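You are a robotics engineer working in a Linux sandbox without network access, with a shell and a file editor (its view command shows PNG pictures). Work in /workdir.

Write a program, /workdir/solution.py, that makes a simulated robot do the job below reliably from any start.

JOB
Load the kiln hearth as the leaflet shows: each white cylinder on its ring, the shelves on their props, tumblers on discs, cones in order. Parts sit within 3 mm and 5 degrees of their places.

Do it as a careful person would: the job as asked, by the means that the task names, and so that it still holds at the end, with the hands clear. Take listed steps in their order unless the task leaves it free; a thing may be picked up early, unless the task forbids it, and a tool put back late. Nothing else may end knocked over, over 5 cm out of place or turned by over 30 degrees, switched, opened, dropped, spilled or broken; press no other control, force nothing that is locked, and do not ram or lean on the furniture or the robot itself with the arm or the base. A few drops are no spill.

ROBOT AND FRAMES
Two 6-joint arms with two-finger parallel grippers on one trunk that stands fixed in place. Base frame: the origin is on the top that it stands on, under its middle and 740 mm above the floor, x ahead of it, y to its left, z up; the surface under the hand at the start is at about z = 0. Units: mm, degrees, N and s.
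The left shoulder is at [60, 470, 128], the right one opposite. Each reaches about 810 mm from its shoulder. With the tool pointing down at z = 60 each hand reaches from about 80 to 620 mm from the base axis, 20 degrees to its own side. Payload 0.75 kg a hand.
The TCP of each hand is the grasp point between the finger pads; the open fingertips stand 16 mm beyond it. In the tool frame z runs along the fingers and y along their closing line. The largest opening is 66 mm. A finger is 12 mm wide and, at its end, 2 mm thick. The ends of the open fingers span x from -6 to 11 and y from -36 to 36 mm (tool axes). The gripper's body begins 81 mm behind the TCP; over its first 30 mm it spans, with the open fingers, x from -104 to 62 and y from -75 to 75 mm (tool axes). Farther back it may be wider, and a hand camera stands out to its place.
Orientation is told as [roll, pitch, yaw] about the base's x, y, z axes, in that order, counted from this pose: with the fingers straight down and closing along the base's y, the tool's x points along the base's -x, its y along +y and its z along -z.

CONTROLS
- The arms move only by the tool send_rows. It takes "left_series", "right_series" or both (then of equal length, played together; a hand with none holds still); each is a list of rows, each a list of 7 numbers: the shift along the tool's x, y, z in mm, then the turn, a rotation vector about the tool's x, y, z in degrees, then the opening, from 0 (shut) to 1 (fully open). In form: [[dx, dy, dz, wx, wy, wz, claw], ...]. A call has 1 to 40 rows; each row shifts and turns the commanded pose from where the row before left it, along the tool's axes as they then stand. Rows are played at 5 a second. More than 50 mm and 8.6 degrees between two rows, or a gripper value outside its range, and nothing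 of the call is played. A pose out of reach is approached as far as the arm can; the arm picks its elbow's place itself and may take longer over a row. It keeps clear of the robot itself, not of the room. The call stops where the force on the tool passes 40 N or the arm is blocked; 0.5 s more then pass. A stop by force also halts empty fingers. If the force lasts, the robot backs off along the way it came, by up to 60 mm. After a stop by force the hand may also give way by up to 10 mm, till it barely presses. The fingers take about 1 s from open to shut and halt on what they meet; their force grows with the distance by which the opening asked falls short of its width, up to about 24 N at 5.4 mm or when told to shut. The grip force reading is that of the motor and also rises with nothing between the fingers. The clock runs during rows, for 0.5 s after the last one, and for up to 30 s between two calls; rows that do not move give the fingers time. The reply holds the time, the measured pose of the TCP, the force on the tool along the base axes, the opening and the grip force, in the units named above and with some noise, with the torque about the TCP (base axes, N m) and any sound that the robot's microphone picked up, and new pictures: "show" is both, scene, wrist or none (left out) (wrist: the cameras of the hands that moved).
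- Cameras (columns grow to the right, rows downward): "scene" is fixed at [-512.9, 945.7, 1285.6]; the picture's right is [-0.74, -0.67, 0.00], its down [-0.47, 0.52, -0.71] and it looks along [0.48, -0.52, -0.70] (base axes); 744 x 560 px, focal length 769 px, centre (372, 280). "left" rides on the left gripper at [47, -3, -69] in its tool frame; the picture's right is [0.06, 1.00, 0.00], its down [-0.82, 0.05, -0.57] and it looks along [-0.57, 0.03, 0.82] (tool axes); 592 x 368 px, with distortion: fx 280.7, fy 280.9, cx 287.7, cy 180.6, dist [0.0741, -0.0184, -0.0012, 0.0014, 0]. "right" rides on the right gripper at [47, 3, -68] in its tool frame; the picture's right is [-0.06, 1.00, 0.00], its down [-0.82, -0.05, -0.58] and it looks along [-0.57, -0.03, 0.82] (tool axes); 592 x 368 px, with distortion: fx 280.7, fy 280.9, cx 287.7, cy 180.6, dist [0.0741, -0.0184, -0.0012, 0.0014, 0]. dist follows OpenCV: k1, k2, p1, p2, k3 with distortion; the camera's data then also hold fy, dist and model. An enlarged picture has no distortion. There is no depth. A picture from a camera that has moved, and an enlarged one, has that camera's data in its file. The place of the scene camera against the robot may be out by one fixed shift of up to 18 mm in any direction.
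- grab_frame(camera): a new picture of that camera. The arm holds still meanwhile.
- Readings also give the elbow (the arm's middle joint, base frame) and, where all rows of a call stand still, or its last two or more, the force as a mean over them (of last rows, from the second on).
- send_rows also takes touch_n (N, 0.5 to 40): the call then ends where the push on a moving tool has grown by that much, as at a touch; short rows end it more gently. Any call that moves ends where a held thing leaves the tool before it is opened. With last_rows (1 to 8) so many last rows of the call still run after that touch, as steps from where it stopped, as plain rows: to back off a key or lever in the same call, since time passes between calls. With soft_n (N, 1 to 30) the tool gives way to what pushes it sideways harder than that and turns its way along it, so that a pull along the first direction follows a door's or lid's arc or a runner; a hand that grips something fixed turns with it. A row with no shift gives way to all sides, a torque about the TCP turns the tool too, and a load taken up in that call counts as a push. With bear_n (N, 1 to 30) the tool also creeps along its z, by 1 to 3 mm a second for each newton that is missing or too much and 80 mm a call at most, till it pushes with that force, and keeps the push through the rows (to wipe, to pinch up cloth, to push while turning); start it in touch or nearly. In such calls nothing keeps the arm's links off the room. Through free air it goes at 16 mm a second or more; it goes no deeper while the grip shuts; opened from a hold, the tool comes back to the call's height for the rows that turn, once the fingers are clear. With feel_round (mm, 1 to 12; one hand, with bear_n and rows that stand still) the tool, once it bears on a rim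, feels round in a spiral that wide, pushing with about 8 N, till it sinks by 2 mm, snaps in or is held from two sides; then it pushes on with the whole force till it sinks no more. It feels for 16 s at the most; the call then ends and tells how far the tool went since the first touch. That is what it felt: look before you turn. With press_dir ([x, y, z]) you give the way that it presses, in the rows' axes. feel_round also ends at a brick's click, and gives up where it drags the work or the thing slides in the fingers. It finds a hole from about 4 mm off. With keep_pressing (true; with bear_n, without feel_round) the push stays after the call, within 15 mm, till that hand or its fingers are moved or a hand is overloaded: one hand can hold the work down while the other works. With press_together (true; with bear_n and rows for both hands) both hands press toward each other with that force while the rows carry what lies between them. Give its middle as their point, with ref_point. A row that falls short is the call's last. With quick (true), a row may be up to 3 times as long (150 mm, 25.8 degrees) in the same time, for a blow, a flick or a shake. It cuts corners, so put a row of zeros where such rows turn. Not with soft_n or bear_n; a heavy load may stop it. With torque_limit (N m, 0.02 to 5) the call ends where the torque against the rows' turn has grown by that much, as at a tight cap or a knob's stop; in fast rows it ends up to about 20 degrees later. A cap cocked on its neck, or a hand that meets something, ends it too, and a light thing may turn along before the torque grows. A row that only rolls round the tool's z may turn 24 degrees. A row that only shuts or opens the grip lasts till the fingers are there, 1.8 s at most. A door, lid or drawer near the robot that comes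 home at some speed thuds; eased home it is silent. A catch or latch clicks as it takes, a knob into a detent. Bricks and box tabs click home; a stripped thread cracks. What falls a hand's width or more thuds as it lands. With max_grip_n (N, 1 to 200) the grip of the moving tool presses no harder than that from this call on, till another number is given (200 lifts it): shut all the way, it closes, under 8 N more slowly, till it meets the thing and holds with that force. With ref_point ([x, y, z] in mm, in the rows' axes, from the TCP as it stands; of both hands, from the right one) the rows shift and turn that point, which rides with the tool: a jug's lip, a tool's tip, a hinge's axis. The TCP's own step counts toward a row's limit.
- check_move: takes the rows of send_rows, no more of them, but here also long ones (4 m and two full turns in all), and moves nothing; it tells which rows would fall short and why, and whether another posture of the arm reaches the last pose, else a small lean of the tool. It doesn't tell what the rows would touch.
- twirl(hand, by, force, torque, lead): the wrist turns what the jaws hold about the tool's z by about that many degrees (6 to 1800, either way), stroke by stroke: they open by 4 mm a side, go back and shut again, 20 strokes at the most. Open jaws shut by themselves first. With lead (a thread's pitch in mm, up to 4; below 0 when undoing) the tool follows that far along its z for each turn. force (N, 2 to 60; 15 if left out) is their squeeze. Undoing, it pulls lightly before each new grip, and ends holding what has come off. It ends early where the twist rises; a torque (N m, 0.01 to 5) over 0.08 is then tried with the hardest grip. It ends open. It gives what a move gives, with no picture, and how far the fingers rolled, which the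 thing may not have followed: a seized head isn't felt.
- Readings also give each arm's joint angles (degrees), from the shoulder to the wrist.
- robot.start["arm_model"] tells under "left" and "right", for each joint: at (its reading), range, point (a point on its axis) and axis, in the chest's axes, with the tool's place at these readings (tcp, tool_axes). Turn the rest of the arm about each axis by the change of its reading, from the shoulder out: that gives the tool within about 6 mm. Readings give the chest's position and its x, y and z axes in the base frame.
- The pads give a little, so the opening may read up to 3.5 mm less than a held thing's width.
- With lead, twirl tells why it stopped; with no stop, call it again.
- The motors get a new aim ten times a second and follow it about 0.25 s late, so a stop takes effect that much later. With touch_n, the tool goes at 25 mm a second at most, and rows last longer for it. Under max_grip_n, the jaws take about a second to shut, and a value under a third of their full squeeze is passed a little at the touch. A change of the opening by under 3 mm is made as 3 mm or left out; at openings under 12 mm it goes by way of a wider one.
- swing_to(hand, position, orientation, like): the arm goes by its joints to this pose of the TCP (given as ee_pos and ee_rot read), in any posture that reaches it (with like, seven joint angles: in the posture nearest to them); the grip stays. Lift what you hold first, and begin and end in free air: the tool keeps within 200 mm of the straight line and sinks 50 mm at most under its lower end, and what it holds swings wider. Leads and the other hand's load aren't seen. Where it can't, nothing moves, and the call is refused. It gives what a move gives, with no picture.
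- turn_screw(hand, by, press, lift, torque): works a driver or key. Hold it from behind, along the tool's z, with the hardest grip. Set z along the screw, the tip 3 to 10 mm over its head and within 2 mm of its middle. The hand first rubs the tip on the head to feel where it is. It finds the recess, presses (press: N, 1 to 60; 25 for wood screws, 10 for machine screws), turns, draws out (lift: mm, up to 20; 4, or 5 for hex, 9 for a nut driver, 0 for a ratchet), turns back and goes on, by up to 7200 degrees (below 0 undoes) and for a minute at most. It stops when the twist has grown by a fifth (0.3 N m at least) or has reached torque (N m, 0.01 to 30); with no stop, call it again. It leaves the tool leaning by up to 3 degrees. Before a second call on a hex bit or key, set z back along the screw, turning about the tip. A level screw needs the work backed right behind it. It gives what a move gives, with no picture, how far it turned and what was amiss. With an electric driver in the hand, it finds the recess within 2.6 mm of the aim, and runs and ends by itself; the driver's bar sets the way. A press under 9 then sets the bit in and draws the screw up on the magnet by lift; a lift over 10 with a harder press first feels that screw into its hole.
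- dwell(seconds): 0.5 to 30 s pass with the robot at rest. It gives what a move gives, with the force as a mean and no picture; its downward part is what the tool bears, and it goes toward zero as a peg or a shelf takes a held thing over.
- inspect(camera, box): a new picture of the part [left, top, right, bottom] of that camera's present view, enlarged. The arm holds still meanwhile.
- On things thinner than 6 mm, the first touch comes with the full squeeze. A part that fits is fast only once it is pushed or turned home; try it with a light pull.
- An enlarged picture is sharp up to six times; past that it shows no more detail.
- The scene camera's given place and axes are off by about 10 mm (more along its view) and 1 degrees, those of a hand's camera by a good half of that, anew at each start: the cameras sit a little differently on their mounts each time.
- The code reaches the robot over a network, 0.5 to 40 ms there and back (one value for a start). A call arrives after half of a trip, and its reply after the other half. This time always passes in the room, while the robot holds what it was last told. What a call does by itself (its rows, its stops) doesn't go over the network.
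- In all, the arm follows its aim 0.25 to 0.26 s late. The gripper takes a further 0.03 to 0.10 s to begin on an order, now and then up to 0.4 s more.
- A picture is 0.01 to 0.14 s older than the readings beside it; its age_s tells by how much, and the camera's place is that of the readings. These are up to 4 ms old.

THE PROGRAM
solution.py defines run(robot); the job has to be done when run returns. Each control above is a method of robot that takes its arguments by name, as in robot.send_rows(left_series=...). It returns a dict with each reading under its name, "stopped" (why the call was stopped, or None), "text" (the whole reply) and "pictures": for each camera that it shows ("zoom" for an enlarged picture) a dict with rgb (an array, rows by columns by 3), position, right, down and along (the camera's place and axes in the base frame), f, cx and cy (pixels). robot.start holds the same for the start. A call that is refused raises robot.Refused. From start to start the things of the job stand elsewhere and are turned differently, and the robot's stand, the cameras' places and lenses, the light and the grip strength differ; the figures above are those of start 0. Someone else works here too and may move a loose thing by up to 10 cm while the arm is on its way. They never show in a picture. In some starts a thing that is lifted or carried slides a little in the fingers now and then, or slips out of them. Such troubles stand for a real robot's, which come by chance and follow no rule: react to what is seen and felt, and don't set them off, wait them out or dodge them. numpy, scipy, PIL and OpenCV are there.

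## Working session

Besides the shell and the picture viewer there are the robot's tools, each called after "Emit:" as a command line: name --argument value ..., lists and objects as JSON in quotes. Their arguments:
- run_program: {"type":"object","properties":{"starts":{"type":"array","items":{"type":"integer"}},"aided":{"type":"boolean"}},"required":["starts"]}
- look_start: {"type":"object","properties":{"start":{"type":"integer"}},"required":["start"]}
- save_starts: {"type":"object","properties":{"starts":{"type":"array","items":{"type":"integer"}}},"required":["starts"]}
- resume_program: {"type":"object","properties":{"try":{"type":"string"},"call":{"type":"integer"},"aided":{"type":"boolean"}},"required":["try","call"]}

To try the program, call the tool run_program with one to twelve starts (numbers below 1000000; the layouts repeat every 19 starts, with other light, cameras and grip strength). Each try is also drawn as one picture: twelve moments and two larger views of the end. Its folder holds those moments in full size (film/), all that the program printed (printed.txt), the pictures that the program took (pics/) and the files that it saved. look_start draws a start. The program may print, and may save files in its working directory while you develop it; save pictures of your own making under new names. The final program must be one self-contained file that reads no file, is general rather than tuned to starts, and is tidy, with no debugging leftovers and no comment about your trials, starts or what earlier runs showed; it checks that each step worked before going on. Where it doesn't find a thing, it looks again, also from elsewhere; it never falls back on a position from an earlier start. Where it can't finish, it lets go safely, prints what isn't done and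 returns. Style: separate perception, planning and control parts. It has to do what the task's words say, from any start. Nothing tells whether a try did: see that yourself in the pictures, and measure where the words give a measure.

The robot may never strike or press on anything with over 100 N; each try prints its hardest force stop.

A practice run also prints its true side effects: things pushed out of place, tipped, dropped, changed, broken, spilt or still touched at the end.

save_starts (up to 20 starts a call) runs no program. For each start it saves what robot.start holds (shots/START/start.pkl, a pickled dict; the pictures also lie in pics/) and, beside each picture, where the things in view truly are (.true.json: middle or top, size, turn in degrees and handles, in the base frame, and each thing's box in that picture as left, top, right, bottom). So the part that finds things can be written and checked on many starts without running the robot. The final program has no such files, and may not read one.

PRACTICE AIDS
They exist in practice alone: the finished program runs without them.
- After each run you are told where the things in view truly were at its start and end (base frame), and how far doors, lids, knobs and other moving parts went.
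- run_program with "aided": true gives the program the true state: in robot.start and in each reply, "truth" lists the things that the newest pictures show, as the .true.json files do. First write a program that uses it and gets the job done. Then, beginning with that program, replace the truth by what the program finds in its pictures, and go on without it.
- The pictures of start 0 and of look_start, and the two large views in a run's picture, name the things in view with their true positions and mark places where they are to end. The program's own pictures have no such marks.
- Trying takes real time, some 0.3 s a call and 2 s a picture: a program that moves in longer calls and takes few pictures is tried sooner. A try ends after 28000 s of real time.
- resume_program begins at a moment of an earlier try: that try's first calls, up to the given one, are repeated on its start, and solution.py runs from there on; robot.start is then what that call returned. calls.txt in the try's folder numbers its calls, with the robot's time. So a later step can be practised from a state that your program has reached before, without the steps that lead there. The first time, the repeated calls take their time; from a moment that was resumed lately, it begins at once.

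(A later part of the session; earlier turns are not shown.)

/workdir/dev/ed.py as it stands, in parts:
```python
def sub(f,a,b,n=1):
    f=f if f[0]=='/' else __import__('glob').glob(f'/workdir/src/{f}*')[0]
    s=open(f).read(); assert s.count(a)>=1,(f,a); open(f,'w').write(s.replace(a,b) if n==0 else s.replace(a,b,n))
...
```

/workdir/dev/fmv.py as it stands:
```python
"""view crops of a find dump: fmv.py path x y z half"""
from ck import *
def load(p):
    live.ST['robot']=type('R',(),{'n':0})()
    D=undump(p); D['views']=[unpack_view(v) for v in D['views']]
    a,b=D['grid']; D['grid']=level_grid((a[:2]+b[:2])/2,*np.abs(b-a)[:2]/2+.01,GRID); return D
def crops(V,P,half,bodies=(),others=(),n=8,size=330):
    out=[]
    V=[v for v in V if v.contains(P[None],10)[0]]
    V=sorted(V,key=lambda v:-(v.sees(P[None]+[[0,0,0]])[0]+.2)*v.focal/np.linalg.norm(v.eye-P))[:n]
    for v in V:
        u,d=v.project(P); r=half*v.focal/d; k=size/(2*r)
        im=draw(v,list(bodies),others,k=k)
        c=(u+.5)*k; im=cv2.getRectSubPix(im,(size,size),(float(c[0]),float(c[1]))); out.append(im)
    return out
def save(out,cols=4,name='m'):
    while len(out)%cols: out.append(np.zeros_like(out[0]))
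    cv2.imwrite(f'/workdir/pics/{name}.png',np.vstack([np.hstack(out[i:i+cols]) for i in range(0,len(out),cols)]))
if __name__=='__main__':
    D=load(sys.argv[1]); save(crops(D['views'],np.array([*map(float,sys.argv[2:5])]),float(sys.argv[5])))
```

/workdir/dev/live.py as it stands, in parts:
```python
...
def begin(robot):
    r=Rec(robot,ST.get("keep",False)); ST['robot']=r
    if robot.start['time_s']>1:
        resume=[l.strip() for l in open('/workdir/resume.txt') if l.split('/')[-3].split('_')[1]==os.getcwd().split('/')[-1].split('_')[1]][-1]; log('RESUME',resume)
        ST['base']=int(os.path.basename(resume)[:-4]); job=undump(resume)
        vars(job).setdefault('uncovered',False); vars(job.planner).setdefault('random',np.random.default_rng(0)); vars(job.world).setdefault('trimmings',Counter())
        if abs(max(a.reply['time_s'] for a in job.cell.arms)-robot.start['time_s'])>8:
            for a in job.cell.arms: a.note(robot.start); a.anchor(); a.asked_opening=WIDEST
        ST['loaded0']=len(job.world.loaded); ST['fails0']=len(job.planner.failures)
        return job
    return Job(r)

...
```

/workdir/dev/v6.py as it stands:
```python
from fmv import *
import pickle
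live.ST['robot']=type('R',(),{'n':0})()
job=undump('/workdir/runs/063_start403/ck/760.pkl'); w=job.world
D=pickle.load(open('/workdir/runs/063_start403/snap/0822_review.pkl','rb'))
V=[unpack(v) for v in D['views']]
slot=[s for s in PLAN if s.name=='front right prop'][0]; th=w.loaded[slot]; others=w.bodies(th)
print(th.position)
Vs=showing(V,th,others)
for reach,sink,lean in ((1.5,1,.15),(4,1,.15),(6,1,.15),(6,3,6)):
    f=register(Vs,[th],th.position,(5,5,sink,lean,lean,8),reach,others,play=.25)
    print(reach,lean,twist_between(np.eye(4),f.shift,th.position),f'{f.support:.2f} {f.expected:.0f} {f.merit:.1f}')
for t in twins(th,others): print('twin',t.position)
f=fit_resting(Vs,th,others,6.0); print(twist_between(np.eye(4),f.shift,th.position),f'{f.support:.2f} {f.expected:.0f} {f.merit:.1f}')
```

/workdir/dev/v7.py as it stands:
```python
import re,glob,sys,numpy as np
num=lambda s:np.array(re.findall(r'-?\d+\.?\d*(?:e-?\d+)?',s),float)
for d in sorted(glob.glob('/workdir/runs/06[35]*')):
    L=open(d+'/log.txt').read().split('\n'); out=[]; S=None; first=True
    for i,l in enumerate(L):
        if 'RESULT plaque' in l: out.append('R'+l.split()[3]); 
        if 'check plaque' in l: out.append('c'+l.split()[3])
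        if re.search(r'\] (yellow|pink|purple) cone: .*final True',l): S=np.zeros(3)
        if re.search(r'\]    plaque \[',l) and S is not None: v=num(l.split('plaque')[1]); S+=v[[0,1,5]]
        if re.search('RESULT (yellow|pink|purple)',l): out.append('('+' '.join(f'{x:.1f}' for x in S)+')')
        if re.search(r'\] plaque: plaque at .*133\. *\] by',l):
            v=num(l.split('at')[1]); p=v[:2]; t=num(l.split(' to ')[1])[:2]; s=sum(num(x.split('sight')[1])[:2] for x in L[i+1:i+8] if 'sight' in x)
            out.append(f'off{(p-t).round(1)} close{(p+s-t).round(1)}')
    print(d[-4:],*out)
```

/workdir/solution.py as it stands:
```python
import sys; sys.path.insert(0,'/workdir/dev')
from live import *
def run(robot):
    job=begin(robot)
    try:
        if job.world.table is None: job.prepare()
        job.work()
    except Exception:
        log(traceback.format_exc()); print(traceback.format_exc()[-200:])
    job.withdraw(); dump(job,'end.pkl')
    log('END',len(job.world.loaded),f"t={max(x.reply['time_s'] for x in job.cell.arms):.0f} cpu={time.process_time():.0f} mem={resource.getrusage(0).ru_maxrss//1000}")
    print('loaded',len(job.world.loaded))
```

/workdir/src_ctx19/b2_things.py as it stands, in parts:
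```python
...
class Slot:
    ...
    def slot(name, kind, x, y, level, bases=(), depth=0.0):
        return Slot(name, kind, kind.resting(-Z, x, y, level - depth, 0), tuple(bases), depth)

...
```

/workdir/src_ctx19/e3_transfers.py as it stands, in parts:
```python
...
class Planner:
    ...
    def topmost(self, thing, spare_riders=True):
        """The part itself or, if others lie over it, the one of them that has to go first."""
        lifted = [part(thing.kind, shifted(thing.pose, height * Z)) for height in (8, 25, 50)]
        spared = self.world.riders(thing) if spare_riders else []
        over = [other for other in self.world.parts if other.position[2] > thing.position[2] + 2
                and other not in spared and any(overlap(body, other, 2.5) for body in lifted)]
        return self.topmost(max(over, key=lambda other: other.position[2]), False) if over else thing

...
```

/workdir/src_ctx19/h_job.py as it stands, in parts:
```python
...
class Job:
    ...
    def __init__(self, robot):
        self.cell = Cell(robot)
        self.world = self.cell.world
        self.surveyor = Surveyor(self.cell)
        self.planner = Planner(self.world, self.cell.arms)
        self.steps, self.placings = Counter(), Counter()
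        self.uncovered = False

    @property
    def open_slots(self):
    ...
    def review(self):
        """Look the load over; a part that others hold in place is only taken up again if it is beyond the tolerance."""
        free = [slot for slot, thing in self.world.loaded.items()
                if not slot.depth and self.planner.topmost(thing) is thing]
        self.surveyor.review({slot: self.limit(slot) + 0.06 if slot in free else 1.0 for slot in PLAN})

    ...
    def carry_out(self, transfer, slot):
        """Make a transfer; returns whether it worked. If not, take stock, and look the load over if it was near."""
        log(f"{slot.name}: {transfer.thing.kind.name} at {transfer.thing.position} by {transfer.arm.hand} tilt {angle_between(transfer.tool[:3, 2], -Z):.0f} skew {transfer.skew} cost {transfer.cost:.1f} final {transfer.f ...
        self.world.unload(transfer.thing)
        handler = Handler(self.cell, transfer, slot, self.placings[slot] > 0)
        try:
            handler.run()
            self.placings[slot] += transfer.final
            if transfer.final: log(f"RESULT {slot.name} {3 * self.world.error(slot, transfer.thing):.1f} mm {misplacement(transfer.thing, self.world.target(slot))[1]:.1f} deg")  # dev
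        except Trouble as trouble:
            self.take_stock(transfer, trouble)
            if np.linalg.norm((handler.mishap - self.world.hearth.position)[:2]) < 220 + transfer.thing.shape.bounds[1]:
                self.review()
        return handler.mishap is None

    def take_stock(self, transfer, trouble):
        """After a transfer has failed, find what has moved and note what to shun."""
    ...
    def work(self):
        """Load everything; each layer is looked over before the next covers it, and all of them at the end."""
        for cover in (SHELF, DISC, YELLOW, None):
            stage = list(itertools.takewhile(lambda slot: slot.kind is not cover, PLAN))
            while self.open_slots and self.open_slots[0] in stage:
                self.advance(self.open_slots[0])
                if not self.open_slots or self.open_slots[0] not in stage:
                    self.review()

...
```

```bash
cd /workdir/dev; python v6.py; python v7.py
```

```text
[ 300.6  -159.22   78.5 ]
1.5 0.15 [-0.25  0.46  0.   -0.    0.01 -0.05] 0.66 69 21.5
4 0.15 [-0.27  0.75  0.    0.    0.01 -0.06] 0.67 69 21.9
6 0.15 [-0.8   7.82  0.43  0.01  0.04  0.21] 0.66 83 25.5
6 6 [-0.51  3.68  0.2   8.12  0.72  0.04] 0.62 69 18.3
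[-0.25  0.46  0.   -0.    0.01 -0.05] 0.66 69 21.5
1042 R1.6 c0.54 (0.3 -0.6 0.1) (-0.1 0.5 -0.2) (0.2 -0.1 -0.0) c0.60
1053 R1.4 c0.39 (0.4 -0.1 -0.8) (0.3 -0.2 -0.6) (0.1 -0.2 0.1) c0.89 c1.05 off[ 1.1 -0.1] close[ 0.8 -0.5] R1.9 c0.59
1098 R1.6 c0.77 c0.60 (-0.0 0.2 0.2) (0.1 0.3 0.2) (0.2 -0.2 0.3) c0.46
t318 R1.3 c0.30 (-0.1 -0.1 0.6) (-0.6 -0.1 0.0) (-0.2 0.5 -0.4) c0.67
t382 R1.8 c0.68 (0.3 -0.1 -0.7) (0.2 -0.1 0.2) (0.0 0.4 -0.1) c0.49
t385 R1.4 c0.38 (0.0 -0.4 -0.2) (-0.1 -0.2 -0.1) (0.0 -0.5 -0.8) c0.74 c0.75 c1.00 c1.61 off[-1.3 -3.7] close[-0.  -2.3] R1.6 c0.44
t395 R1.6 c0.39 (-0.3 -1.6 0.6) (-0.5 0.4 -1.3) (0.4 0.5 0.7) c0.53
t400 R1.2 c0.29 (-0.4 -1.0 1.1) (-0.6 -0.2 -0.2) (0.1 0.0 0.4) c0.87 c0.80 off[-1.1 -0.8] close[-1.6 -1.8] R1.6 c0.56
t401 R1.3 c0.37 (-0.3 -0.9 -0.8) (0.8 0.4 0.5) (0.3 0.3 0.0) c0.36
t402 R1.6 c0.53 (0.1 -0.1 -0.1) (-0.2 0.0 0.1) (0.1 0.5 -0.0) c0.35
t403 R1.8 c0.55 R1.0 c0.46 (0.2 -2.0 -0.3) (-0.2 -0.2 -0.4) (-0.2 -0.2 0.1) c1.27 c1.03 off[-0.7 -1.9] close[-0.6 -2. ] R1.1 c0.70
t409 R1.6 c0.52 c0.50 (-0.0 -0.2 0.1) (0.1 0.5 0.0) (0.7 0.1 0.3) c0.46
t405 R1.7 c0.40 (-0.4 -0.0 0.6) (0.0 0.4 -0.1) (0.1 0.1 0.3) c1.01 c0.78 off[-0.   0.7] close[-0.3  2. ] R1.9 c0.62
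t406 R2.1 off[-0.2 -0.5] close[-0.5 -0.6] R1.8 c0.53 c0.53 (0.2 -0.3 0.2) (-0.2 0.9 -0.2) (0.2 -0.4 -0.2) c0.64
t407 R1.2 c0.43 (0.1 -0.9 0.3) (0.0 0.6 0.0) (-0.3 -0.6 0.3) c0.83 c0.85 off[-1.4  0.2] close[-1.4 -0.1] R1.1 c0.53
t408 R1.7 c0.52 (0.1 -0.8 -0.3) (0.0 -0.2 0.1) (-0.0 -0.2 0.4) c0.66
t410 R1.2 c0.37 (0.1 -0.4 -0.1) (-0.1 -0.7 -0.6) (0.2 -0.3 0.3) c0.65
t411 R1.3 c0.27 (0.0 -0.1 0.3) (0.2 0.6 0.2) (0.5 0.5 -0.2) c0.95 c0.98 off[0.5 1.8] close[0.4 1.5] R1.5 c0.35
t412 R2.5 off[-0.8 -0.6] close[-0.2  0.6] R2.0 c0.54 (0.2 -0.2 0.2) (0.2 0.2 -0.6) (0.1 -1.5 1.2) c1.14 c1.07 off[ 1.3 -2.1] close[ 1.4 -2.2] R1.2 c0.41
t413 R1.8 c0.50 (0.2 -1.0 -0.8) (0.9 -0.1 0.9) (-0.3 0.2 -0.7) c0.37
t415 R5.5 off[-4.6 -0.2] close[-4.6 -0. ] R2.2 c0.32 (0.2 -0.3 0.5) (0.0 -0.1 0.3) (-0.6 -1.4 -0.3) c1.08 c1.05 off[-0.9 -2. ] close[-0.1 -2.2] R1.7 c0.47
t416 R0.9 c0.36 (0.2 -0.1 0.1) (0.0 -0.8 -0.7) (0.3 -0.1 -0.2) c0.73 c0.78 off[ 0.8 -1.7] close[ 0.8 -1.5] R0.9 c0.30
t417 R1.1 c0.45 (-0.1 -0.2 0.1) (0.3 -0.0 0.3) (-0.0 0.2 -0.5) c0.28
t418 R2.6 off[-0.8 -1.5] close[-0.5 -1.5] R1.7 c0.54 (0.0 0.3 0.0) (-0.1 0.5 -0.2) (0.4 -0.1 -0.0) c0.96 c0.95 off[0.9 2. ] close[0.9 1.8] R2.6 off[-0.3  1.5] close[0.3 0.1] R2.4 c0.46
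```

```bash
cd /workdir/dev; python - <<'EOF'
from ed import *
sub('h_job','''        self.uncovered = False

''','''        self.past_slots, self.uncovered = [], False

''')
sub('h_job','''        """Look the load over; a part that others hold in place is only taken up again if it is beyond the tolerance."""
        free = [slot for slot, thing in self.world.loaded.items()
                if not slot.depth and self.planner.topmost(thing) is thing]
''','''        """Look the load over; a part of a past step, or one that others hold, stays unless beyond the tolerance."""
        free = [slot for slot, thing in self.world.loaded.items()
                if slot not in self.past_slots and not slot.depth and self.planner.topmost(thing) is thing]
''')
sub('h_job','''        """Load everything; each layer is looked over before the next covers it, and all of them at the end."""
        for cover in (SHELF, DISC, YELLOW, None):
            stage = list(itertools.takewhile(lambda slot: slot.kind is not cover, PLAN))
''','''        """Load everything in stages, and look the load over at the end of each."""
        for following in (SHELF, DISC, PLAQUE, YELLOW, None):
            stage = list(itertools.takewhile(lambda slot: slot.kind is not following, PLAN))
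''')
sub('h_job','''                    self.review()

    def withdraw''','''                    self.review()
            self.past_slots = [slot for slot in stage if slot.kind is not PLAQUE]   # the cones may yet shift that

    def withdraw''')
EOF
cd /workdir; sed -i "s/vars(job).setdefault('uncovered',False);/vars(job).setdefault('uncovered',False); vars(job).setdefault('past_slots',[]);/" dev/live.py; diff src/h_job.py src_ctx19/h_job.py; cat dev/build.py; python dev/build.py; sed -n 1,560p solution.py
```

```text
18c18
<         self.past_slots, self.uncovered = [], False
---
>         self.uncovered = False
80c80
<         """Look the load over; a part of a past step, or one that others hold, stays unless beyond the tolerance."""
---
>         """Look the load over; a part that others hold in place is only taken up again if it is beyond the tolerance."""
82c82
<                 if slot not in self.past_slots and not slot.depth and self.planner.topmost(thing) is thing]
---
>                 if not slot.depth and self.planner.topmost(thing) is thing]
125,127c125,127
<         """Load everything in stages, and look the load over at the end of each."""
<         for following in (SHELF, DISC, PLAQUE, YELLOW, None):
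<             stage = list(itertools.takewhile(lambda slot: slot.kind is not following, PLAN))
---
>         """Load everything; each layer is looked over before the next covers it, and all of them at the end."""
>         for cover in (SHELF, DISC, YELLOW, None):
>             stage = list(itertools.takewhile(lambda slot: slot.kind is not cover, PLAN))
132d131
<             self.past_slots = [slot for slot in stage if slot.kind is not PLAQUE]   # the cones may yet shift that
import glob,re,ast
s=''.join(open(f).read() for f in sorted(glob.glob('/workdir/src/*.py')))
L=[l for l in s.split('\n') if not l.endswith('# dev')]
for h in ast.walk(ast.parse('\n'.join(L))):
    if isinstance(h,ast.ExceptHandler) and h.name and not any(isinstance(n,ast.Name) and n.id==h.name for b in h.body for n in ast.walk(b)):
        L[h.lineno-1]=L[h.lineno-1].replace(f' as {h.name}:',':')
s=re.sub(r'\n{4,}','\n\n\n','\n'.join(L))
open('/workdir/solution.py','w').write(s); T=ast.parse(s); print(len(s.split('\n')),'lines')
# lint: names stored but never read
loads={n.id for n in ast.walk(T) if isinstance(n,ast.Name) and isinstance(n.ctx,ast.Load)}|{n.attr for n in ast.walk(T) if isinstance(n,ast.Attribute) and isinstance(n.ctx,ast.Load)}
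for f in ast.walk(T):
    if isinstance(f,(ast.FunctionDef,ast.ClassDef)) and f.name not in loads and not f.name.startswith('__') and f.name!='run': print('unused def',f.name)
    if isinstance(f,ast.FunctionDef):
        ld={n.id for n in ast.walk(f) if isinstance(n,ast.Name) and isinstance(n.ctx,ast.Load)}
        for n in {n.id for n in ast.walk(f) if isinstance(n,ast.Name) and isinstance(n.ctx,ast.Store)}|{a.arg for a in f.args.args}:
            if n not in ld and n not in ('_','self'): print('unused',f.name,n)
    if isinstance(f,ast.Attribute) and isinstance(f.ctx,ast.Store) and f.attr not in loads: print('unused attr',f.attr)
for n in T.body:
    if isinstance(n,ast.Assign):
        for t in ast.walk(n.targets[0]):
            if isinstance(t,ast.Name) and t.id not in loads: print('unused global',t.id)
    if isinstance(n,(ast.Import,ast.ImportFrom)):
        for a in n.names:
            if (a.asname or a.name) not in loads: print('unused import',a.name)
print('long lines',sum(len(l)>120 for l in s.split('\n')))
3457 lines
long lines 0
"""Load the kiln hearth as the leaflet shows.

Sections: geometry, models of the things and of the robot, perception, planning, control, the job.
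Lengths are in mm and angles in degrees. A pose is a 4 x 4 matrix; a twist is a shift followed by a
rotation vector, both along the base axes.
"""
import contextlib
import copy
import itertools
from collections import Counter
from dataclasses import dataclass, replace
from functools import cached_property, lru_cache

import cv2
import numpy as np
from scipy.cluster.hierarchy import fcluster, linkage
from scipy.optimize import least_squares
from scipy.spatial import ConvexHull, KDTree
from scipy.spatial.transform import Rotation

# ======================================================================================================
# Geometry
# ======================================================================================================

X, Y, Z = np.eye(3)
NEXT, PREVIOUS = np.array([[1, 2, 0], [2, 0, 1]])


def unit(v):
    v = np.asarray(v, float)
    return v / np.maximum(np.sqrt(dot(v, v)), 1e-12)[..., None]


def cross(a, b):
    return a.take(NEXT, -1) * b.take(PREVIOUS, -1) - a.take(PREVIOUS, -1) * b.take(NEXT, -1)


def dot(a, b):
    return np.einsum("...i,...i->...", a, b)


def turn(rotation_vector):
    return cv2.Rodrigues(np.radians(np.asarray(rotation_vector, float)))[0]


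def turn_vector(matrix):
    return Rotation.from_matrix(matrix).as_rotvec(degrees=True)


def angle_between(a, b):
    return np.degrees(np.arccos(np.clip(dot(unit(a), unit(b)), -1, 1)))


def make_pose(rotation=np.eye(3), position=(0, 0, 0)):
    pose = np.eye(4)
    pose[:3, :3], pose[:3, 3] = rotation, position
    return pose


def flat_pose(x, y, z, yaw=0.0):
    return make_pose(turn(Z * yaw), (x, y, z))


def yaw_of(pose):
    return np.degrees(np.arctan2(pose[1, 0] - pose[0, 1], pose[0, 0] + pose[1, 1]))


def inverse(pose):
    return make_pose(pose[:3, :3].T, -pose[:3, :3].T @ pose[:3, 3])


def transform(pose, points):
    return points @ pose[:3, :3].T + pose[:3, 3]


def transform_each(poses, points):
    return points @ np.swapaxes(poses[:, :3, :3], 1, 2) + poses[:, None, :3, 3]


def shifted(poses, shift):
    poses = poses.copy()
    poses[..., :3, 3] += shift
    return poses


def motion(twist, pivot):
    """The rigid motion that turns about the pivot and shifts it by the twist."""
    rotation = turn(twist[3:])
    return make_pose(rotation, pivot + twist[:3] - rotation @ pivot)


def twist_between(start, end, pivot=None):
    """The twist about the pivot (the start's origin if none) that takes one pose to the other."""
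    pivot = start[:3, 3] if pivot is None else pivot
    change = end @ inverse(start)
    return np.concatenate([transform(change, pivot) - pivot, turn_vector(change[:3, :3])])


def blend(start, end, share):
    return motion(twist_between(start, end) * share, start[:3, 3]) @ start


def straight_line(start, end, spacing=8.0):
    steps = int(np.linalg.norm(twist_between(start, end) * [1, 1, 1, 3, 3, 3]) / spacing) + 1
    return np.array([blend(start, end, share) for share in np.linspace(0, 1, steps + 1)])


def rectangle(size_x, size_y, x=0.0, y=0.0):
    return np.array([[1, -1], [1, 1], [-1, 1], [-1, -1]]) * [size_x / 2, size_y / 2] + [x, y]


def polygon(radius, corners, x=0.0, y=0.0):
    angles = np.arange(corners) * 2 * np.pi / corners
    return np.column_stack([np.cos(angles), np.sin(angles)]) * radius + [x, y]


def at_height(outline, z):
    return np.column_stack([outline, np.full(len(outline), float(z))])


def along(start, end, spacing):
    count = max(2, int(round(np.linalg.norm(end - start) / spacing)))
    return start + np.outer((np.arange(count) + 0.5) / count, end - start)


class Solid:
    """A convex solid, as its corners and its faces' planes."""

    def __init__(self, corners):
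        hull = ConvexHull(corners)
        self.corners = np.asarray(corners, float)[hull.vertices]
        self.planes = np.unique(hull.equations.round(5) + 0.0, axis=0)
        self.triangles = np.asarray(corners, float)[hull.simplices]
        self.centre = (self.corners.min(0) + self.corners.max(0)) / 2
        self.radius = np.linalg.norm(self.corners - self.centre, axis=1).max()

    def distance(self, points):
        return (points @ self.planes[:, :3].T + self.planes[:, 3]).max(-1)

    def blocks(self, points, eye, margin):
        """Which points the solid, grown by the margin, hides from the eye."""
        rays = eye - points
        near = np.linalg.norm(cross(unit(rays), self.centre - points), axis=1) < self.radius + 2 * abs(margin)
        hidden = np.zeros(len(points), bool)
        if near.any():
            outside = points[near] @ self.planes[:, :3].T + self.planes[:, 3] - margin
            rate = rays[near] @ self.planes[:, :3].T
            crossing = -outside / np.where(np.abs(rate) < 1e-9, 1e-9, rate)
            enter = np.where(rate <= -1e-9, crossing, 0).max(1)
            leave = np.where(rate > -1e-9, crossing, 1).min(1)
            hidden[near] = np.maximum(enter, 0) < np.minimum(leave, 1)
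        return hidden

    @cached_property
    def surface(self):
        """Points spread over the surface, closer together on small solids."""
        points, spacing = [], max(3.5, self.radius / 6)
        for a, b, c in self.triangles:
            steps = int(np.ceil(max(map(np.linalg.norm, (b - a, c - a, c - b))) / spacing * 2))
            i, j = np.triu_indices(steps + 1)
            points.append(a + np.outer(i / steps, b - a) + np.outer(1 - j / steps, c - a))
        points = np.vstack(points)
        _, first = np.unique(np.floor(points / spacing), axis=0, return_index=True)
        return np.vstack([self.corners, points[first]])


def block(low, high):
    return Solid(np.array(list(itertools.product(*zip(low, high))), float))


class Shape:
    """A thing's model: convex solids, and samples of the edges that a camera can see on it.

    A sample has a core point, a tangent, the normals of the two faces that meet there, the width by which the
    edge is chamfered or rounded, a weight, a mark and, where it is known, the direction towards its brighter side.
    """

    LEFT, RIGHT, INSIDE, ROUND = 1, -1, 2, 3

    def __init__(self, spacing=2.5):
        self.spacing = spacing
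        self.solids = []
        self.samples = np.zeros((0, 18))

    def add_edge(self, core, tangent, face_a, face_b, radius=0.0, weight=1.0, bright=(0, 0, 0), mark=0):
        columns = [np.broadcast_to(v, core.shape) for v in (core, tangent, face_a, face_b, bright)]
        columns += [np.full((len(core), 1), float(v)) for v in (radius, weight, mark)]
        self.samples = np.vstack([self.samples, np.hstack(columns)])
        return self

    def add_prism(self, bottom, top, chamfers=0.0, weights=(0.5, 1.0, 1.0), mark=0):
        """A solid between two outlines; the chamfers and weights are those of its bottom, side and top edges."""
        self.solids.append(Solid(np.vstack([bottom, top])))
        axis = unit(cross(top[1] - top[0], top[2] - top[1]))
        walls = unit(cross(np.roll(bottom, -1, 0) - bottom, top - bottom))
        for i, wall in enumerate(walls):
            j = (i + 1) % len(walls)
            edges = ((bottom[i], bottom[j], -axis), (bottom[j], top[j], walls[j]), (top[i], top[j], axis))
            for (start, end, face), radius, weight in zip(edges, np.broadcast_to(chamfers, 3), weights):
                if weight:
                    inward = (wall + face) / (1 + wall @ face)
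                    core = along(start, end, self.spacing) - radius * inward
                    self.add_edge(core, unit(end - start), wall, face, radius, weight, mark=mark)
        return self

    def add_box(self, outline, low, high, *edges):
        return self.add_prism(at_height(outline, low), at_height(outline, high), *edges)

    def circle(self, radius, x, y, z):
        outward = at_height(polygon(1, int(2 * np.pi * radius / self.spacing)), 0)
        return outward * radius + [x, y, z], cross(Z, outward), outward

    def add_ring(self, radius, width, x, y, z):
        """A dark ring drawn on a level face."""
        for side in (1, -1):
            core, tangent, outward = self.circle(radius + side * width / 2, x, y, z)
            self.add_edge(core, tangent, Z, Z, bright=side * outward)
        return self

    def add_recess(self, outline, z, weight):
        """The mouth of a recess in a level face."""
        corners = at_height(outline, z)
        for start, end in zip(corners, np.roll(corners, -1, 0)):
            tangent = unit(end - start)
            self.add_edge(along(start, end, self.spacing), tangent, Z, Z, 0, weight, cross(tangent, Z))
        return self

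    @cached_property
    def corners(self):
        return np.vstack([solid.corners for solid in self.solids])

    @cached_property
    def bounds(self):
        """The centre and radius of a ball that holds the shape."""
        centre = (self.corners.min(0) + self.corners.max(0)) / 2
        return centre, np.linalg.norm(self.corners - centre, axis=1).max()

    def thinned(self, count):
        """The same shape with at most so many edge samples."""
        thin = copy.copy(self)
        thin.samples = self.samples[np.unique(np.linspace(0, len(self.samples) - 1, count).astype(int))]
        return thin

    def edges_seen_from(self, eye):
        """The samples as seen from one or many eyes in the shape's frame; those that face away have no weight.

        A chamfer that shows has two edges, which lie by its split on either side of its point.
        """
        core, tangent, face_a, face_b, bright = (self.samples[:, i:i + 3] for i in range(0, 15, 3))
        radius, weight, is_round = self.samples[:, 15:16], self.samples[:, 16], self.samples[:, 17] == self.ROUND
        sight, middle = unit(eye[..., None, :] - core), unit(face_a + face_b)
        a, b = dot(face_a, sight), dot(face_b, sight)
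        crease = (a > 0) & (b > 0)
        split = radius * (face_a - face_b) / 2 * ((dot(middle, sight) > 0) & ~is_round)[..., None]
        bulge = np.where((a > b)[..., None], radius * face_a - split, radius * face_b + split)
        if is_round.any():
            across = unit(cross(np.broadcast_to(tangent, sight.shape), sight))
            outward = across * np.sign(dot(across, middle))[..., None]
            bulge = np.where(is_round[:, None], radius * unit(crease[..., None] * middle + 0.5 * outward), bulge)
        sharpness = np.where(is_round, np.minimum(0.5 / (radius[:, 0] + 1e-6), 1), 1.0)
        showing = np.where(crease, sharpness, np.clip(np.maximum(a, b) / 0.06, 0, 1))
        return core + bulge, tangent, bright, split, weight * showing


class Cylinder(Shape):
    """An upright cylinder about the origin with chamfers; or, if its wall and floor are given, a rounded cup."""

    def __init__(self, radius, height, foot, lip, wall=0.0, floor=0.0):
        super().__init__()
        self.radius, self.bore, self.top = radius, radius - wall, height / 2
        self.solids = [Solid(np.vstack([at_height(polygon(radius, 20), z) for z in (-self.top, self.top)]))]
        rim = self.ROUND if wall else 0
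        core, tangent, outward = self.circle(radius - foot, 0, 0, foot - self.top)
        self.add_edge(core, tangent, outward, -Z, foot, 0.7, mark=rim)
        core, tangent, outward = self.circle(radius - lip, 0, 0, self.top - lip)
        self.add_edge(core, tangent, outward, Z, lip, mark=rim)
        for mark in (self.LEFT, self.RIGHT):
            self.add_edge(along(Z * (foot - self.top), Z * (self.top - lip), self.spacing), Z, Z, Z, mark=mark)
        if wall:
            core, tangent, outward = self.circle(self.bore + lip, 0, 0, self.top - lip)
            self.add_edge(core, tangent, -outward, Z, lip, mark=rim)
            core, tangent, outward = self.circle(self.bore, 0, 0, floor - self.top)
            self.add_edge(core, tangent, -outward, Z, weight=0.7, mark=self.INSIDE)

    def edges_seen_from(self, eye):
        points, *directions, weight = super().edges_seen_from(eye)
        core, mark, eye = self.samples[:, :3], self.samples[:, 17], eye[..., None, :]
        radial = unit(eye * [1, 1, 0])
        cosine = np.minimum(self.radius / np.maximum(dot(radial, eye), 1e-6), 1)[..., None]
        sides = core + self.radius * (cosine * radial + mark[:, None] * np.sqrt(1 - cosine ** 2) * cross(Z, radial))
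        at_mouth = core + (eye - core) * ((self.top - core[:, 2]) / np.maximum(eye[..., 2] - core[:, 2], 1))[..., None]
        through_mouth = np.linalg.norm(at_mouth[..., :2], axis=-1) < self.bore - 0.7
        weight = np.where(mark == self.INSIDE, weight * through_mouth, weight)
        is_side = np.abs(mark) == 1
        slant = np.clip(5 * (dot(radial, eye) - self.radius) / np.linalg.norm(eye, axis=-1), 0, 1)
        return np.where(is_side[:, None], sides, points), *directions, np.where(is_side, slant, weight)


@dataclass(eq=False)
class Body:
    """A shape at a pose."""
    shape: Shape
    pose: np.ndarray

    @property
    def position(self):
        return self.pose[:3, 3]

    @property
    def corners(self):
        return transform(self.pose, self.shape.corners)

    def hides(self, points, eye, margin):
        centre, radius = self.shape.bounds
        centre, middle = transform(self.pose, centre), points.mean(0) if len(points) else eye
        sight = middle - eye
        nearest = eye + sight * np.clip((centre - eye) @ sight / (sight @ sight + 1), 0, 1)
        if np.linalg.norm(centre - nearest) > radius + np.abs(points - middle).max(initial=0) * 1.8 + 2 * abs(margin):
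            return np.zeros(len(points), bool)
        local = inverse(self.pose)
        points, eye = transform(local, points), transform(local, eye)
        return np.any([solid.blocks(points, eye, margin) for solid in self.shape.solids], axis=0)

    def distance(self, points):
        points = transform(inverse(self.pose), points)
        return np.min([solid.distance(points) for solid in self.shape.solids], axis=0)


def clear_of(bodies, points, gap):
    """Which of many points lie farther than a gap from all the bodies."""
    clear = np.ones(len(points), bool)
    for body in bodies:
        local = transform(inverse(body.pose), points)
        for solid in body.shape.solids:
            near = clear & np.all((local > solid.corners.min(0) - gap) & (local < solid.corners.max(0) + gap), axis=1)
            clear[near] = solid.distance(local[near]) > gap
    return clear


class HeightMap:
    """The tops of bodies over the table."""

    CELL, ORIGIN, SIZE = 1.5, np.array([-200.0, -960.0]), np.array([740, 1280])

    def __init__(self, bodies):
        self.heights = np.zeros(self.SIZE, np.float32)
        for body in bodies:
            for solid in body.shape.solids:
                self.draw(solid, body.pose)

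    def cells(self, points):
        return np.clip(((points[..., :2] - self.ORIGIN) / self.CELL + 0.5).astype(np.int32), 0, self.SIZE - 1)

    def indices(self, points):
        return self.cells(points) @ [self.SIZE[1], 1]

    def draw(self, solid, pose):
        cells = self.cells(transform(pose, solid.corners))
        (x0, y0), (x1, y1) = cells.min(0), cells.max(0) + 1
        xs, ys = (np.arange(a, b, dtype=np.float32) * self.CELL + origin
                  for a, b, origin in zip((x0, y0), (x1, y1), self.ORIGIN))
        top, bottom = np.full((2, len(xs), len(ys)), [[[2000]], [[-2000]]], np.float32)
        for nx, ny, nz, offset in solid.planes @ inverse(pose):
            level = -(nx * xs[:, None] + ny * ys + offset - 0.3 * np.hypot(nx, ny)) / (nz if abs(nz) > 1e-4 else 1e-4)
            top, bottom = (np.minimum(top, level), bottom) if nz > -1e-4 else (top, np.maximum(bottom, level))
        patch = self.heights[x0:x1, y0:y1]
        patch[...] = np.maximum(patch, np.where(top >= bottom, top, 0))

    def height(self, points):
        return self.heights.ravel()[self.indices(points)]

    def widened(self, margin):
        """The heights, in the order of the indices, with everything wider by a margin; narrower if it is negative."""
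        kernel = cv2.getStructuringElement(cv2.MORPH_ELLIPSE, (2 * round(abs(margin) / self.CELL) + 1,) * 2)
        return (cv2.dilate if margin > 0 else cv2.erode)(self.heights, kernel).ravel()


# ======================================================================================================
# Models: the robot
# ======================================================================================================

SIDES = {"left": 1, "right": -1}
WIDEST = 66.0          # the gripper's largest opening
FINGERTIP = 16.0       # how far the fingertips stand beyond the TCP
PADS = 9.0 * Z         # where the pads usually touch a part, in the tool's frame
WRIST = 200.0          # from the wrist's centre to the TCP
UPPER_ARM, FOREARM, ELBOW_CRANK = np.hypot(60, 300), 300.0, np.degrees(np.arctan2(60, 300))
JOINT_STEPS = np.array([[0, 0, 0], [0, 0, 0], [60, 0, 300], [200, 0, 0], [100, 0, 0], [105, 0, 0]], float)
JOINT_AXES = (2, 1, 1, 0, 1, 0)
FLANGE = make_pose(turn(Y * 90), X * 95)
USABLE_JOINTS = np.array([[-58, -85, 26, -115, 14, -165], [75.5, 64, 165, 115, 118, 165]], float)
STRAIGHTEST = 19.0     # the elbow's least angle on the way back from something
CAMERA_PLACE = np.array([47.0, -2.8, -68.5])   # the left hand's camera in its tool's frame, as drawn
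PARKS = np.array([*([waist, lean, bend, 0, 105, 0] for lean, bend in ((-45, 115), (-25, 95))
                    for waist in (0, 20, -20, 40)),
                  [0, -62, 150, 0, 25, 0], [-40, -45, 145, 0, 25, 0], [-20, 22, 60, 0, 105, 0], [0, -10, 70, 0, 25, 0]])


def shoulder(side):
    return np.array([60.0, 470.0 * side, 128.0])


def shoulder_distance(points):
    return np.min([np.linalg.norm(points - shoulder(side), axis=-1) for side in SIDES.values()], axis=0)


def axis_turns(axis, angles):
    """Poses that turn about a coordinate axis."""
    i, j = (axis + 1) % 3, (axis + 2) % 3
    poses = np.tile(np.eye(4), (*np.shape(angles), 1, 1))
    poses[..., i, i] = poses[..., j, j] = np.cos(np.radians(angles))
    poses[..., j, i] = np.sin(np.radians(angles))
    poses[..., i, j] = -poses[..., j, i]
    return poses


def joint_signs(side):
    return np.array([-side, 1, 1, -side, 1, -side])


def link_frames(side, joints):
    """The poses of the six links and of the tool, for one or many rows of joint angles."""
    angles = joints * joint_signs(side) - [0, 0, 90, 0, 0, 0]
    frames = [make_pose(position=shoulder(side))]
    for index, (axis, step) in enumerate(zip(JOINT_AXES, JOINT_STEPS)):
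        link = axis_turns(axis, angles[..., index])
        link[..., :3, 3] = step
        frames.append(frames[-1] @ link)
    return np.stack([*frames[1:], frames[-1] @ FLANGE], axis=-3)


def solve_joints(side, tools):
    """The joint angles, elbow up and wrist bent down, for one or many tool poses; NaN where out of reach."""
    x, y, z = np.moveaxis(tools[..., :3, 3] - WRIST * tools[..., :3, 2] - shoulder(side), -1, 0)
    cosine = (x * x + y * y + z * z - UPPER_ARM ** 2 - FOREARM ** 2) / (2 * UPPER_ARM * FOREARM)
    bend = np.arccos(np.where(np.abs(cosine) < 1, cosine, np.nan))
    lean = np.arctan2(np.hypot(x, y), z) - np.arctan2(FOREARM * np.sin(bend), UPPER_ARM + FOREARM * cosine)
    waist, lean, bend = np.degrees([np.arctan2(y, x), lean, bend])
    forearm = axis_turns(2, waist) @ axis_turns(1, lean + bend - 90)
    wrist = np.swapaxes(forearm[..., :3, :3], -1, -2) @ tools[..., :3, :3] @ FLANGE[:3, :3].T
    twist, pitch, roll = np.degrees([np.arctan2(wrist[..., 1, 0], -wrist[..., 2, 0]),
                                     np.arccos(np.clip(wrist[..., 0, 0], -1, 1)),
                                     np.arctan2(wrist[..., 0, 1], wrist[..., 0, 2])])
    return np.stack([waist, lean - ELBOW_CRANK, bend + ELBOW_CRANK, twist, pitch, roll], -1) * joint_signs(side)


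def joint_room(joints):
    """The least angle that any joint has left within its usable range; negative outside of it."""
    room = np.minimum(joints - USABLE_JOINTS[0], USABLE_JOINTS[1] - joints).min(-1)
    return np.nan_to_num(room, nan=-90.0)


class ArmModel:
    """Where an arm's tool and camera truly are, given the angles that its motors read.

    The errors are: six joint offsets, six joint sags, the base's twist and the camera mount's twist.
    """

    SPREAD = np.array([3] * 6 + [0.01, 0.5, 0.5, 0.5, 0.5, 0.01] + [4, 4, 3, 0.5, 0.5, 0.5] + [5] * 3 + [0.7] * 3)

    def __init__(self, side, mount, errors=np.zeros(24)):
        self.side, self.given_mount, self.errors = side, mount, errors
        self.base = motion(errors[12:18], shoulder(side) * [1, 1, 0])
        self.mount = mount @ motion(errors[18:], np.zeros(3))

    def moved(self, shift):
        """The same model with a correction in the base frame."""
        model = copy.copy(self)
        model.base = shift @ self.base
        return model

    def offsets(self, joints):
        frames = link_frames(self.side, joints)
        axes = np.stack([frames[..., i, :3, axis] for i, axis in enumerate(JOINT_AXES)], -2)
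        weight = frames[..., 6:, :3, 3] - 110 * frames[..., 6:, :3, 2]
        levers = cross(weight - frames[..., :6, :3, 3], -Z)
        return self.errors[:6] + self.errors[6:12] * dot(axes, levers) * joint_signs(self.side) / 400

    def frames(self, joints):
        return self.base @ link_frames(self.side, joints + self.offsets(joints))

    def tool(self, joints):
        return self.frames(joints)[..., 6, :, :]

    def camera(self, joints):
        return self.tool(joints) @ self.mount

    def rough_joints(self, tools):
        return solve_joints(self.side, inverse(self.base) @ tools) - self.errors[:6]

    def joints(self, tools):
        true = solve_joints(self.side, inverse(self.base) @ tools)
        return true - self.offsets(true - self.offsets(true))


def solids_shape(*solids):
    shape = Shape()
    shape.solids = list(solids)
    return shape


def finger_section(z, x_from, x_to, inner, flare, outer):
    """Corners of a cut through a finger, whose inner face flares towards the camera's side."""
    return [[x_from, inner, z], [x_to, inner + flare, z], [x_from, outer, z], [x_to, outer, z]]


FINGER = solids_shape(
    Solid(finger_section(16, -3, 6, 0, 0, 2.5) + finger_section(-8, -14, 17, 1.5, 3, 13)),
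    Solid(finger_section(-8, -14, 17, 1.5, 3, 13) + finger_section(-50, -34, 38, 2, 9, 31)),
    block((-36, -8, -81), (40, 31, -50)))
OTHER_FINGER = solids_shape(*(Solid(solid.corners * [1, -1, 1]) for solid in FINGER.solids))
PALM = solids_shape(block((-42, -76, -112), (42, 76, -80)), block((38, -16, -92), (66, 16, -60)),
                    block((-106, -26, -158), (-40, 26, -100)), block((-45, -32, -170), (30, 32, -110)))
ARM_ROOT = solids_shape(block((-30, -50, -10), (30, 50, 110)))   # of the upper arm: only ever in the way of a view
LINKS = {1: solids_shape(block((-24, -36, 110), (24, 36, 325)), block((0, -48, 272), (88, 48, 328))),
         2: solids_shape(block((-25, -48, -24), (70, 48, 24)), block((70, -24, -20), (205, 24, 20))),
         3: solids_shape(block((-5, -40, -26), (125, 40, 26))),
         4: solids_shape(block((-20, -36, -30), (75, 36, 62)))}
PEDESTAL = solids_shape(Solid(np.vstack([at_height(polygon(112, 16), z) for z in (0, 22)])),
                        Solid(np.vstack([at_height(polygon(78, 16), z) for z in (0, 82)])),
                        Solid(np.vstack([at_height(polygon(60, 12), z) for z in (0, 170)])),
                        block((-200, -55, 0), (0, 55, 72)))
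MAST = solids_shape(Solid(np.vstack([at_height(polygon(48, 16), z) for z in (0, 40)])),
                    Solid(np.vstack([at_height(polygon(38, 12), z) for z in (0, 110)])),
                    Solid(np.vstack([at_height(polygon(26, 8), 80), at_height(polygon(26, 8, -160), 520)])),
                    block((-190, -70, 500), (-40, 70, 780)))
STAND = [Body(PEDESTAL, make_pose(position=shoulder(side) * [1, 1, 0])) for side in SIDES.values()]
STAND.append(Body(MAST, np.eye(4)))
GUARD = solids_shape(*(Solid(np.vstack([at_height(polygon(radius, 16), z) for z in (0, top)]))
                       for radius, top in ((112, 80), (92, 200))))
GUARDS = [Body(GUARD, body.pose) for body in STAND[:2]]   # the arms refuse to take a hand nearer to a shoulder


def finger_bodies(tool, opening):
    return [Body(FINGER, tool @ make_pose(position=Y * opening / 2)),
            Body(OTHER_FINGER, tool @ make_pose(position=-Y * opening / 2))]


def arm_bodies(frames, opening):
    """An arm's links, palm and fingers."""
    links = [Body(shape, frames[..., index, :, :]) for index, shape in LINKS.items()]
    return [*links, Body(PALM, frames[..., 6, :, :]), *finger_bodies(frames[..., 6, :, :], opening)]


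# ======================================================================================================
# Models: the things of the job, and the leaflet's plan
# ======================================================================================================

TABLE_SIZE = np.array([800, 1400])
HEARTH_TOP, POCKET_DEPTH = 46.0, 5.0
RINGS = {"wide": (31, 43, 0), "narrow": (21, -43, 40), "medium": (26, -43, -34)}
POCKETS = [(x, y) for x in (43, -43) for y in (94, -94)]
BOARD_SIZE, BOARD_TOP, SLAT_TOP = (290, 260), 9.0, 17.0
SOCKETS, SOCKET_DEPTH, SOCKET_PLAY = (34, 0, -34), 9.0, 0.6
CONE_RADII = (10.4, 3.95)
TOLERANCE = np.array([3.0, 5.0])   # mm and degrees


def hearth_shape():
    """The hearth; its x points to the rear, its origin lies on the table under the plate's middle."""
```

```bash
cd /workdir; grep -n -i -E "print\(|open\(|pickle|imwrite|log\(|snap\(|truth|trial|earlier run|dev\b|TODO|debug|time\.sleep" solution.py; echo; grep -n "#" solution.py | grep -v "# ====" | cut -c1-170
```

```text
630:    tint: tuple            # log(red / green) and log(blue / green), less those of the grey table
806:PACKING = [cv2.IMWRITE_JPEG_QUALITY, 98, cv2.IMWRITE_JPEG_SAMPLING_FACTOR, cv2.IMWRITE_JPEG_SAMPLING_FACTOR_444]
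924:        logs = np.log(rgb / 4 + 8)
1261:        trial_models, hearth = unpack(values)
1263:        for model, seen in zip(trial_models, sightings):
1410:        trials = [Body(shape, pose) for pose in best_poses(own, 4, 14)]
1412:                         play=0.7) for body in trials]
1413:        fit, body = max(zip(fits, trials), key=lambda pair: pair[0].merit)
1928:    trials = [(thing.pose, 4.0, 1.0, lean, 0.02), (thing.pose, reach, 1.0, lean, 0.05),
1931:        trials.append((seated(thing, 15), reach, 1.0, 0.15, -0.02))
1932:    trials += [(twin.pose, 3.0, 1.0, 1.0, 0.05) for twin in twins(thing, others)]
1935:        trials += [(shifted(thing.pose, slide * thing.pose[:3, 1]), 1.5, 1.0, lean, margin) for slide in SHELF_SLIDES]
1936:    for *start, margin in trials:
3453:        print(f"Stopped: {trouble}.")
3456:    print(f"Not loaded: {', '.join(names)}." if names else "The hearth is loaded as the leaflet shows.")

22:# Geometry
379:# Models: the robot
383:WIDEST = 66.0          # the gripper's largest opening
384:FINGERTIP = 16.0       # how far the fingertips stand beyond the TCP
385:PADS = 9.0 * Z         # where the pads usually touch a part, in the tool's frame
386:WRIST = 200.0          # from the wrist's centre to the TCP
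392:STRAIGHTEST = 19.0     # the elbow's least angle on the way back from something
393:CAMERA_PLACE = np.array([47.0, -2.8, -68.5])   # the left hand's camera in its tool's frame, as drawn
514:ARM_ROOT = solids_shape(block((-30, -50, -10), (30, 50, 110)))   # of the upper arm: only ever in the way of a view
531:GUARDS = [Body(GUARD, body.pose) for body in STAND[:2]]   # the arms refuse to take a hand nearer to a shoulder
546:# Models: the things of the job, and the leaflet's plan
556:TOLERANCE = np.array([3.0, 5.0])   # mm and degrees
573:        shape.add_recess(polygon(12.0, 3, 0, y), 6, 1.0)   # the lower edge of its bevel
585:    shape.samples[np.abs(shape.samples[:, 3]) > 0.5, 16] *= 3   # the short edges alone fix it lengthwise
617:FIREBOX = solids_shape(block((-88, -125, HEARTH_TOP), (88, 125, 100)))   # the space between hearth and shelves
630:    tint: tuple            # log(red / green) and log(blue / green), less those of the grey table
631:    turns: int             # it looks the same after 1 / turns of a turn about its z; 0 for a round part
632:    rests: tuple           # the directions that can point down when it lies on a level, the usual one first
633:    leans: tuple           # some that are likely to when it leans on something
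634:    flips: bool = False    # it looks the same upside down
635:    mottle: float = 0.0    # how far its tint varies from spot to spot
729:    sure: bool = True   # whether it has been plainly seen
763:    depth: float = 0.0   # of the recess that it goes into
797:LEVELS[SHELF] = LEVELS[SHELF][LEVELS[SHELF] != BOARD_TOP]   # on a board, the shelves lie on its slats
801:# Perception: pictures and the fitting of models to their edges
804:FAINT_EDGE = 0.022     # change of colour per pixel, as a share of the brightness, at which an edge begins to count
807:EDGE_ERROR = 0.9       # pixels; generous, since the errors of neighbouring samples are alike
1019:    evidence: float   # the weight of the edge samples that were found in the pictures
1020:    expected: float   # the weight of those that should show
1116:# Perception: the cameras, and their calibration on the hearth
1153:    DRIFT = np.diag(np.repeat([0.8, 0.05], 3) ** 2)   # the covariance of its error, once it is calibrated
1240:    if fit.evidence > 100:   # a slightly wrong tilt can fit nearly as well as the right one
1295:# Perception: finding the fixtures and the parts
1298:WORKTOP = (np.array([340.0, 0.0]), 390.0, 760.0)   # the middle and the half sizes of the area to search
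1300:WARM = unit([1.0, -1.0])   # how the light from the boards tints what lies in the shade
1526:    likeness: float   # of the colour within its outline
1527:    blending: float   # the same round about it: high among the folds of a cloth of its colour
1573:    if {a.kind, b.kind} - {*CONES} == {PLAQUE} and abs(a.position[2] - b.position[2]) > 22:   # a cone in its socket
1618:    lengthwise = np.eye(3)[extent.argmax()]   # long edges fit nearly as well anywhere along themselves
1710:# Perception: what is known of the table, and keeping it up to date
1817:            return np.max(errors) / 2.5   # upright on its socket's floor, it has less play than the cameras can tell
1933:    if thing.kind is SHELF:   # the upper edge of its end is easily taken for the lower one, or for a prop's
1971:# Planning: clearances, routes and viewpoints
2107:# Planning: grasps, and the room that they need
2114:    UPWARD = 0.4   # a gap above a surface counts as 1 / UPWARD times as wide as one beside it
2177:FINGER_GAP = 5.0       # between each finger and the part on the way down to it
2178:HOVER = 55.0           # how far above a grasp or a place the hand stops to look
2179:STEEPEST = 58.0        # the tool's largest angle from pointing down
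2180:TIGHTEST = 1.0         # the least room between the hand and other things
2182:BATCH = 1000           # poses of the hand that are judged at once
2324:# Planning: the transfers that take a part to its place
2435:        self.failures = []   # transfers, each with how much it counts against its grasp
2570:        if not things:   # the part may be hidden under one that does not lie flat
2600:# Control: one arm
2648:        if np.linalg.norm(mount[:3, 3] - drawn) < 3:   # the difference is only the reading's error
2664:        if np.isnan(self.joints).any():   # the arm is stretched so far that the pose tells its angles poorly
2753:# Control: both arms among the things on the table
2815:# Control: moving the cameras to calibrate them and to find the things
3012:# Control: picking and placing, guided by the cameras
3015:NUDGES = np.vstack([np.zeros((2, 3)), at_height(polygon(0.8, 3), 0)])   # of the aim, on each try at a recess
3016:HELD_UP = 4.5                              # by so much more than friction explains, an arm has met something
3017:IN_HAND = (1.2, 0.3, 1.2, 0.5, 1.0, 0.7)   # the spread of a held part's pose, along the tool's axes
3028:        self.witness = cell.scene            # the camera that gives a second view of the placing
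3031:        self.grip = self.first_grip = None   # the tool's pose in the frame of the part, while that is held
3032:        self.mishap = None                   # where the tool was when trouble came
3163:        if self.slot.depth and self.slot.bases:   # a socket leaves so little play that its plaque is measured each time
3215:            if self.thing.position[2] - pose[2, 3] > depth + 5.3:   # something is in the way
3317:# The job
3323:    MOST_STEPS = 18   # for any one place
3440:            self.past_slots = [slot for slot in stage if slot.kind is not PLAQUE]   # the cones may yet shift that
```

```bash
cd /workdir; grep -n "guesses" src/d2_finder.py src/d3_tracking.py src/d1_calibration.py | head -20; grep -n "trial" src/*.py; sed -n 1255,1268p solution.py; sed -n 1398,1418p solution.py
```

```text
src/d1_calibration.py:149:        trial_models, hearth = unpack(values)
src/d1_calibration.py:151:        for model, seen in zip(trial_models, sightings):
src/d2_finder.py:119:        trials = [Body(shape, pose) for pose in best_poses(own, 4, 14)]
src/d2_finder.py:121:                         play=0.7) for body in trials]
src/d2_finder.py:122:        fit, body = max(zip(fits, trials), key=lambda pair: pair[0].merit)
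src/d3_tracking.py:223:    trials = [(thing.pose, 4.0, 1.0, lean, 0.02), (thing.pose, reach, 1.0, lean, 0.05),
src/d3_tracking.py:226:        trials.append((seated(thing, 15), reach, 1.0, 0.15, -0.02))
src/d3_tracking.py:227:    trials += [(twin.pose, 3.0, 1.0, 1.0, 0.05) for twin in twins(thing, others)]
src/d3_tracking.py:230:        trials += [(shifted(thing.pose, slide * thing.pose[:3, 1]), 1.5, 1.0, lean, margin) for slide in SHELF_SLIDES]
src/d3_tracking.py:231:    for *start, margin in trials:
    def unpack(values):
        errors = np.split(values[:-3] * spread[:-3], len(models))
        x, y, yaw = level + values[-3:] * spread[-3:]
        return [ArmModel(m.side, m.given_mount, e) for m, e in zip(models, errors)], flat_pose(x, y, 0, yaw)

    def misses(values):
        trial_models, hearth = unpack(values)
        rows = []
        for model, seen in zip(trial_models, sightings):
            cameras = model.camera(np.reshape([s.joints for s in seen], (-1, 6)))
            rows += [s.whitening @ twist_between(camera, hearth @ s.camera, hearth[:3, 3])
                     for camera, s in zip(cameras, seen)]
        return np.array(rows)


def find_fixtures(views, wanted, hearth):
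    """The level poses of large things, each given as its shape and the middle of the area where it may be."""
    poses = np.array([flat_pose(0, 0, 0, yaw) for yaw in np.arange(-12, 13, 3)])
    scans = []
    for shape, middle in wanted:
        grid, thin = level_grid(middle, 140, 220, 8.0), shape.thinned(180)
        near = showing(views, Body(shape, flat_pose(*middle)), most=24)
        scans.append([Scan(thin, poses, grid[patch], 8.0, near) for patch in patches(grid, 150)])
    run_scans(views, sum(scans, []))
    found = []
    for (shape, _), own in zip(wanted, scans):
        trials = [Body(shape, pose) for pose in best_poses(own, 4, 14)]
        fits = [register(showing(views, body, most=20), [body], body.position, (15, 15, 1, 0.2, 0.2, 3), 9, [hearth],
                         play=0.7) for body in trials]
        fit, body = max(zip(fits, trials), key=lambda pair: pair[0].merit)
        pose = fit.shift @ body.pose
        found.append((Body(shape, flat_pose(*pose[:2, 3], 0, yaw_of(pose))), fit))
    return found
```

```bash
cd /workdir; sed -i 's/trial_models/adjusted/g' src/d1_calibration.py; sed -i 's/\btrials\b/guesses/g' src/d2_finder.py src/d3_tracking.py; python - <<'EOF'
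p='/workdir/src/d3_tracking.py'; s=open(p).read()
s=s.replace('''(thing.pose, reach, 1.0, lean, 0.05),
              (thing.pose, reach, 3.0''','''(thing.pose, reach, 1.0, lean, 0.05),
               (thing.pose, reach, 3.0''')
open(p,'w').write(s)
EOF
python dev/build.py; awk 'length>120' solution.py; sed -n 1918,1942p solution.py; python -c "import solution"; rm -rf src_ctx20; cp -r src src_ctx20; cp solution.py solution_v066.py
```

```text
3457 lines
long lines 0
    """Fit a part at rest: as it is thought to lie, unless it fits as well upright, or clearly better otherwise."""
    def fit_from(pose, reach, sink, lean):
        spread = (5, 5, sink, lean, lean, 8)
        fit = register(views, [Body(thing.shape, pose)], thing.position, spread, reach, others, play=0.25)
        fit.shift = fit.shift @ pose @ inverse(thing.pose)
        return fit

    tilt = angle_between(thing.pose[:3, 2] * np.sign(thing.pose[2, 2]), Z)
    lean = 0.15 if tilt < 0.5 else 1.0
    best = fit_from(thing.pose, 1.5, 1.0, lean)
    guesses = [(thing.pose, 4.0, 1.0, lean, 0.02), (thing.pose, reach, 1.0, lean, 0.05),
               (thing.pose, reach, 3.0, 6.0, 0.14)]
    if 0.5 < tilt < 15:
        guesses.append((seated(thing, 15), reach, 1.0, 0.15, -0.02))
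    guesses += [(twin.pose, 3.0, 1.0, 1.0, 0.05) for twin in twins(thing, others)]
    if thing.kind is SHELF:   # the upper edge of its end is easily taken for the lower one, or for a prop's
        margin = 0.02 + 6 / (best.expected + 1)
        guesses += [(shifted(thing.pose, slide * thing.pose[:3, 1]), 1.5, 1.0, lean, margin) for slide in SHELF_SLIDES]
    for *start, margin in guesses:
        fit = fit_from(*start)
        if fit.merit > best.merit + margin * best.expected and fit.support > best.support + margin - 0.025:
            best = fit
    return best
```

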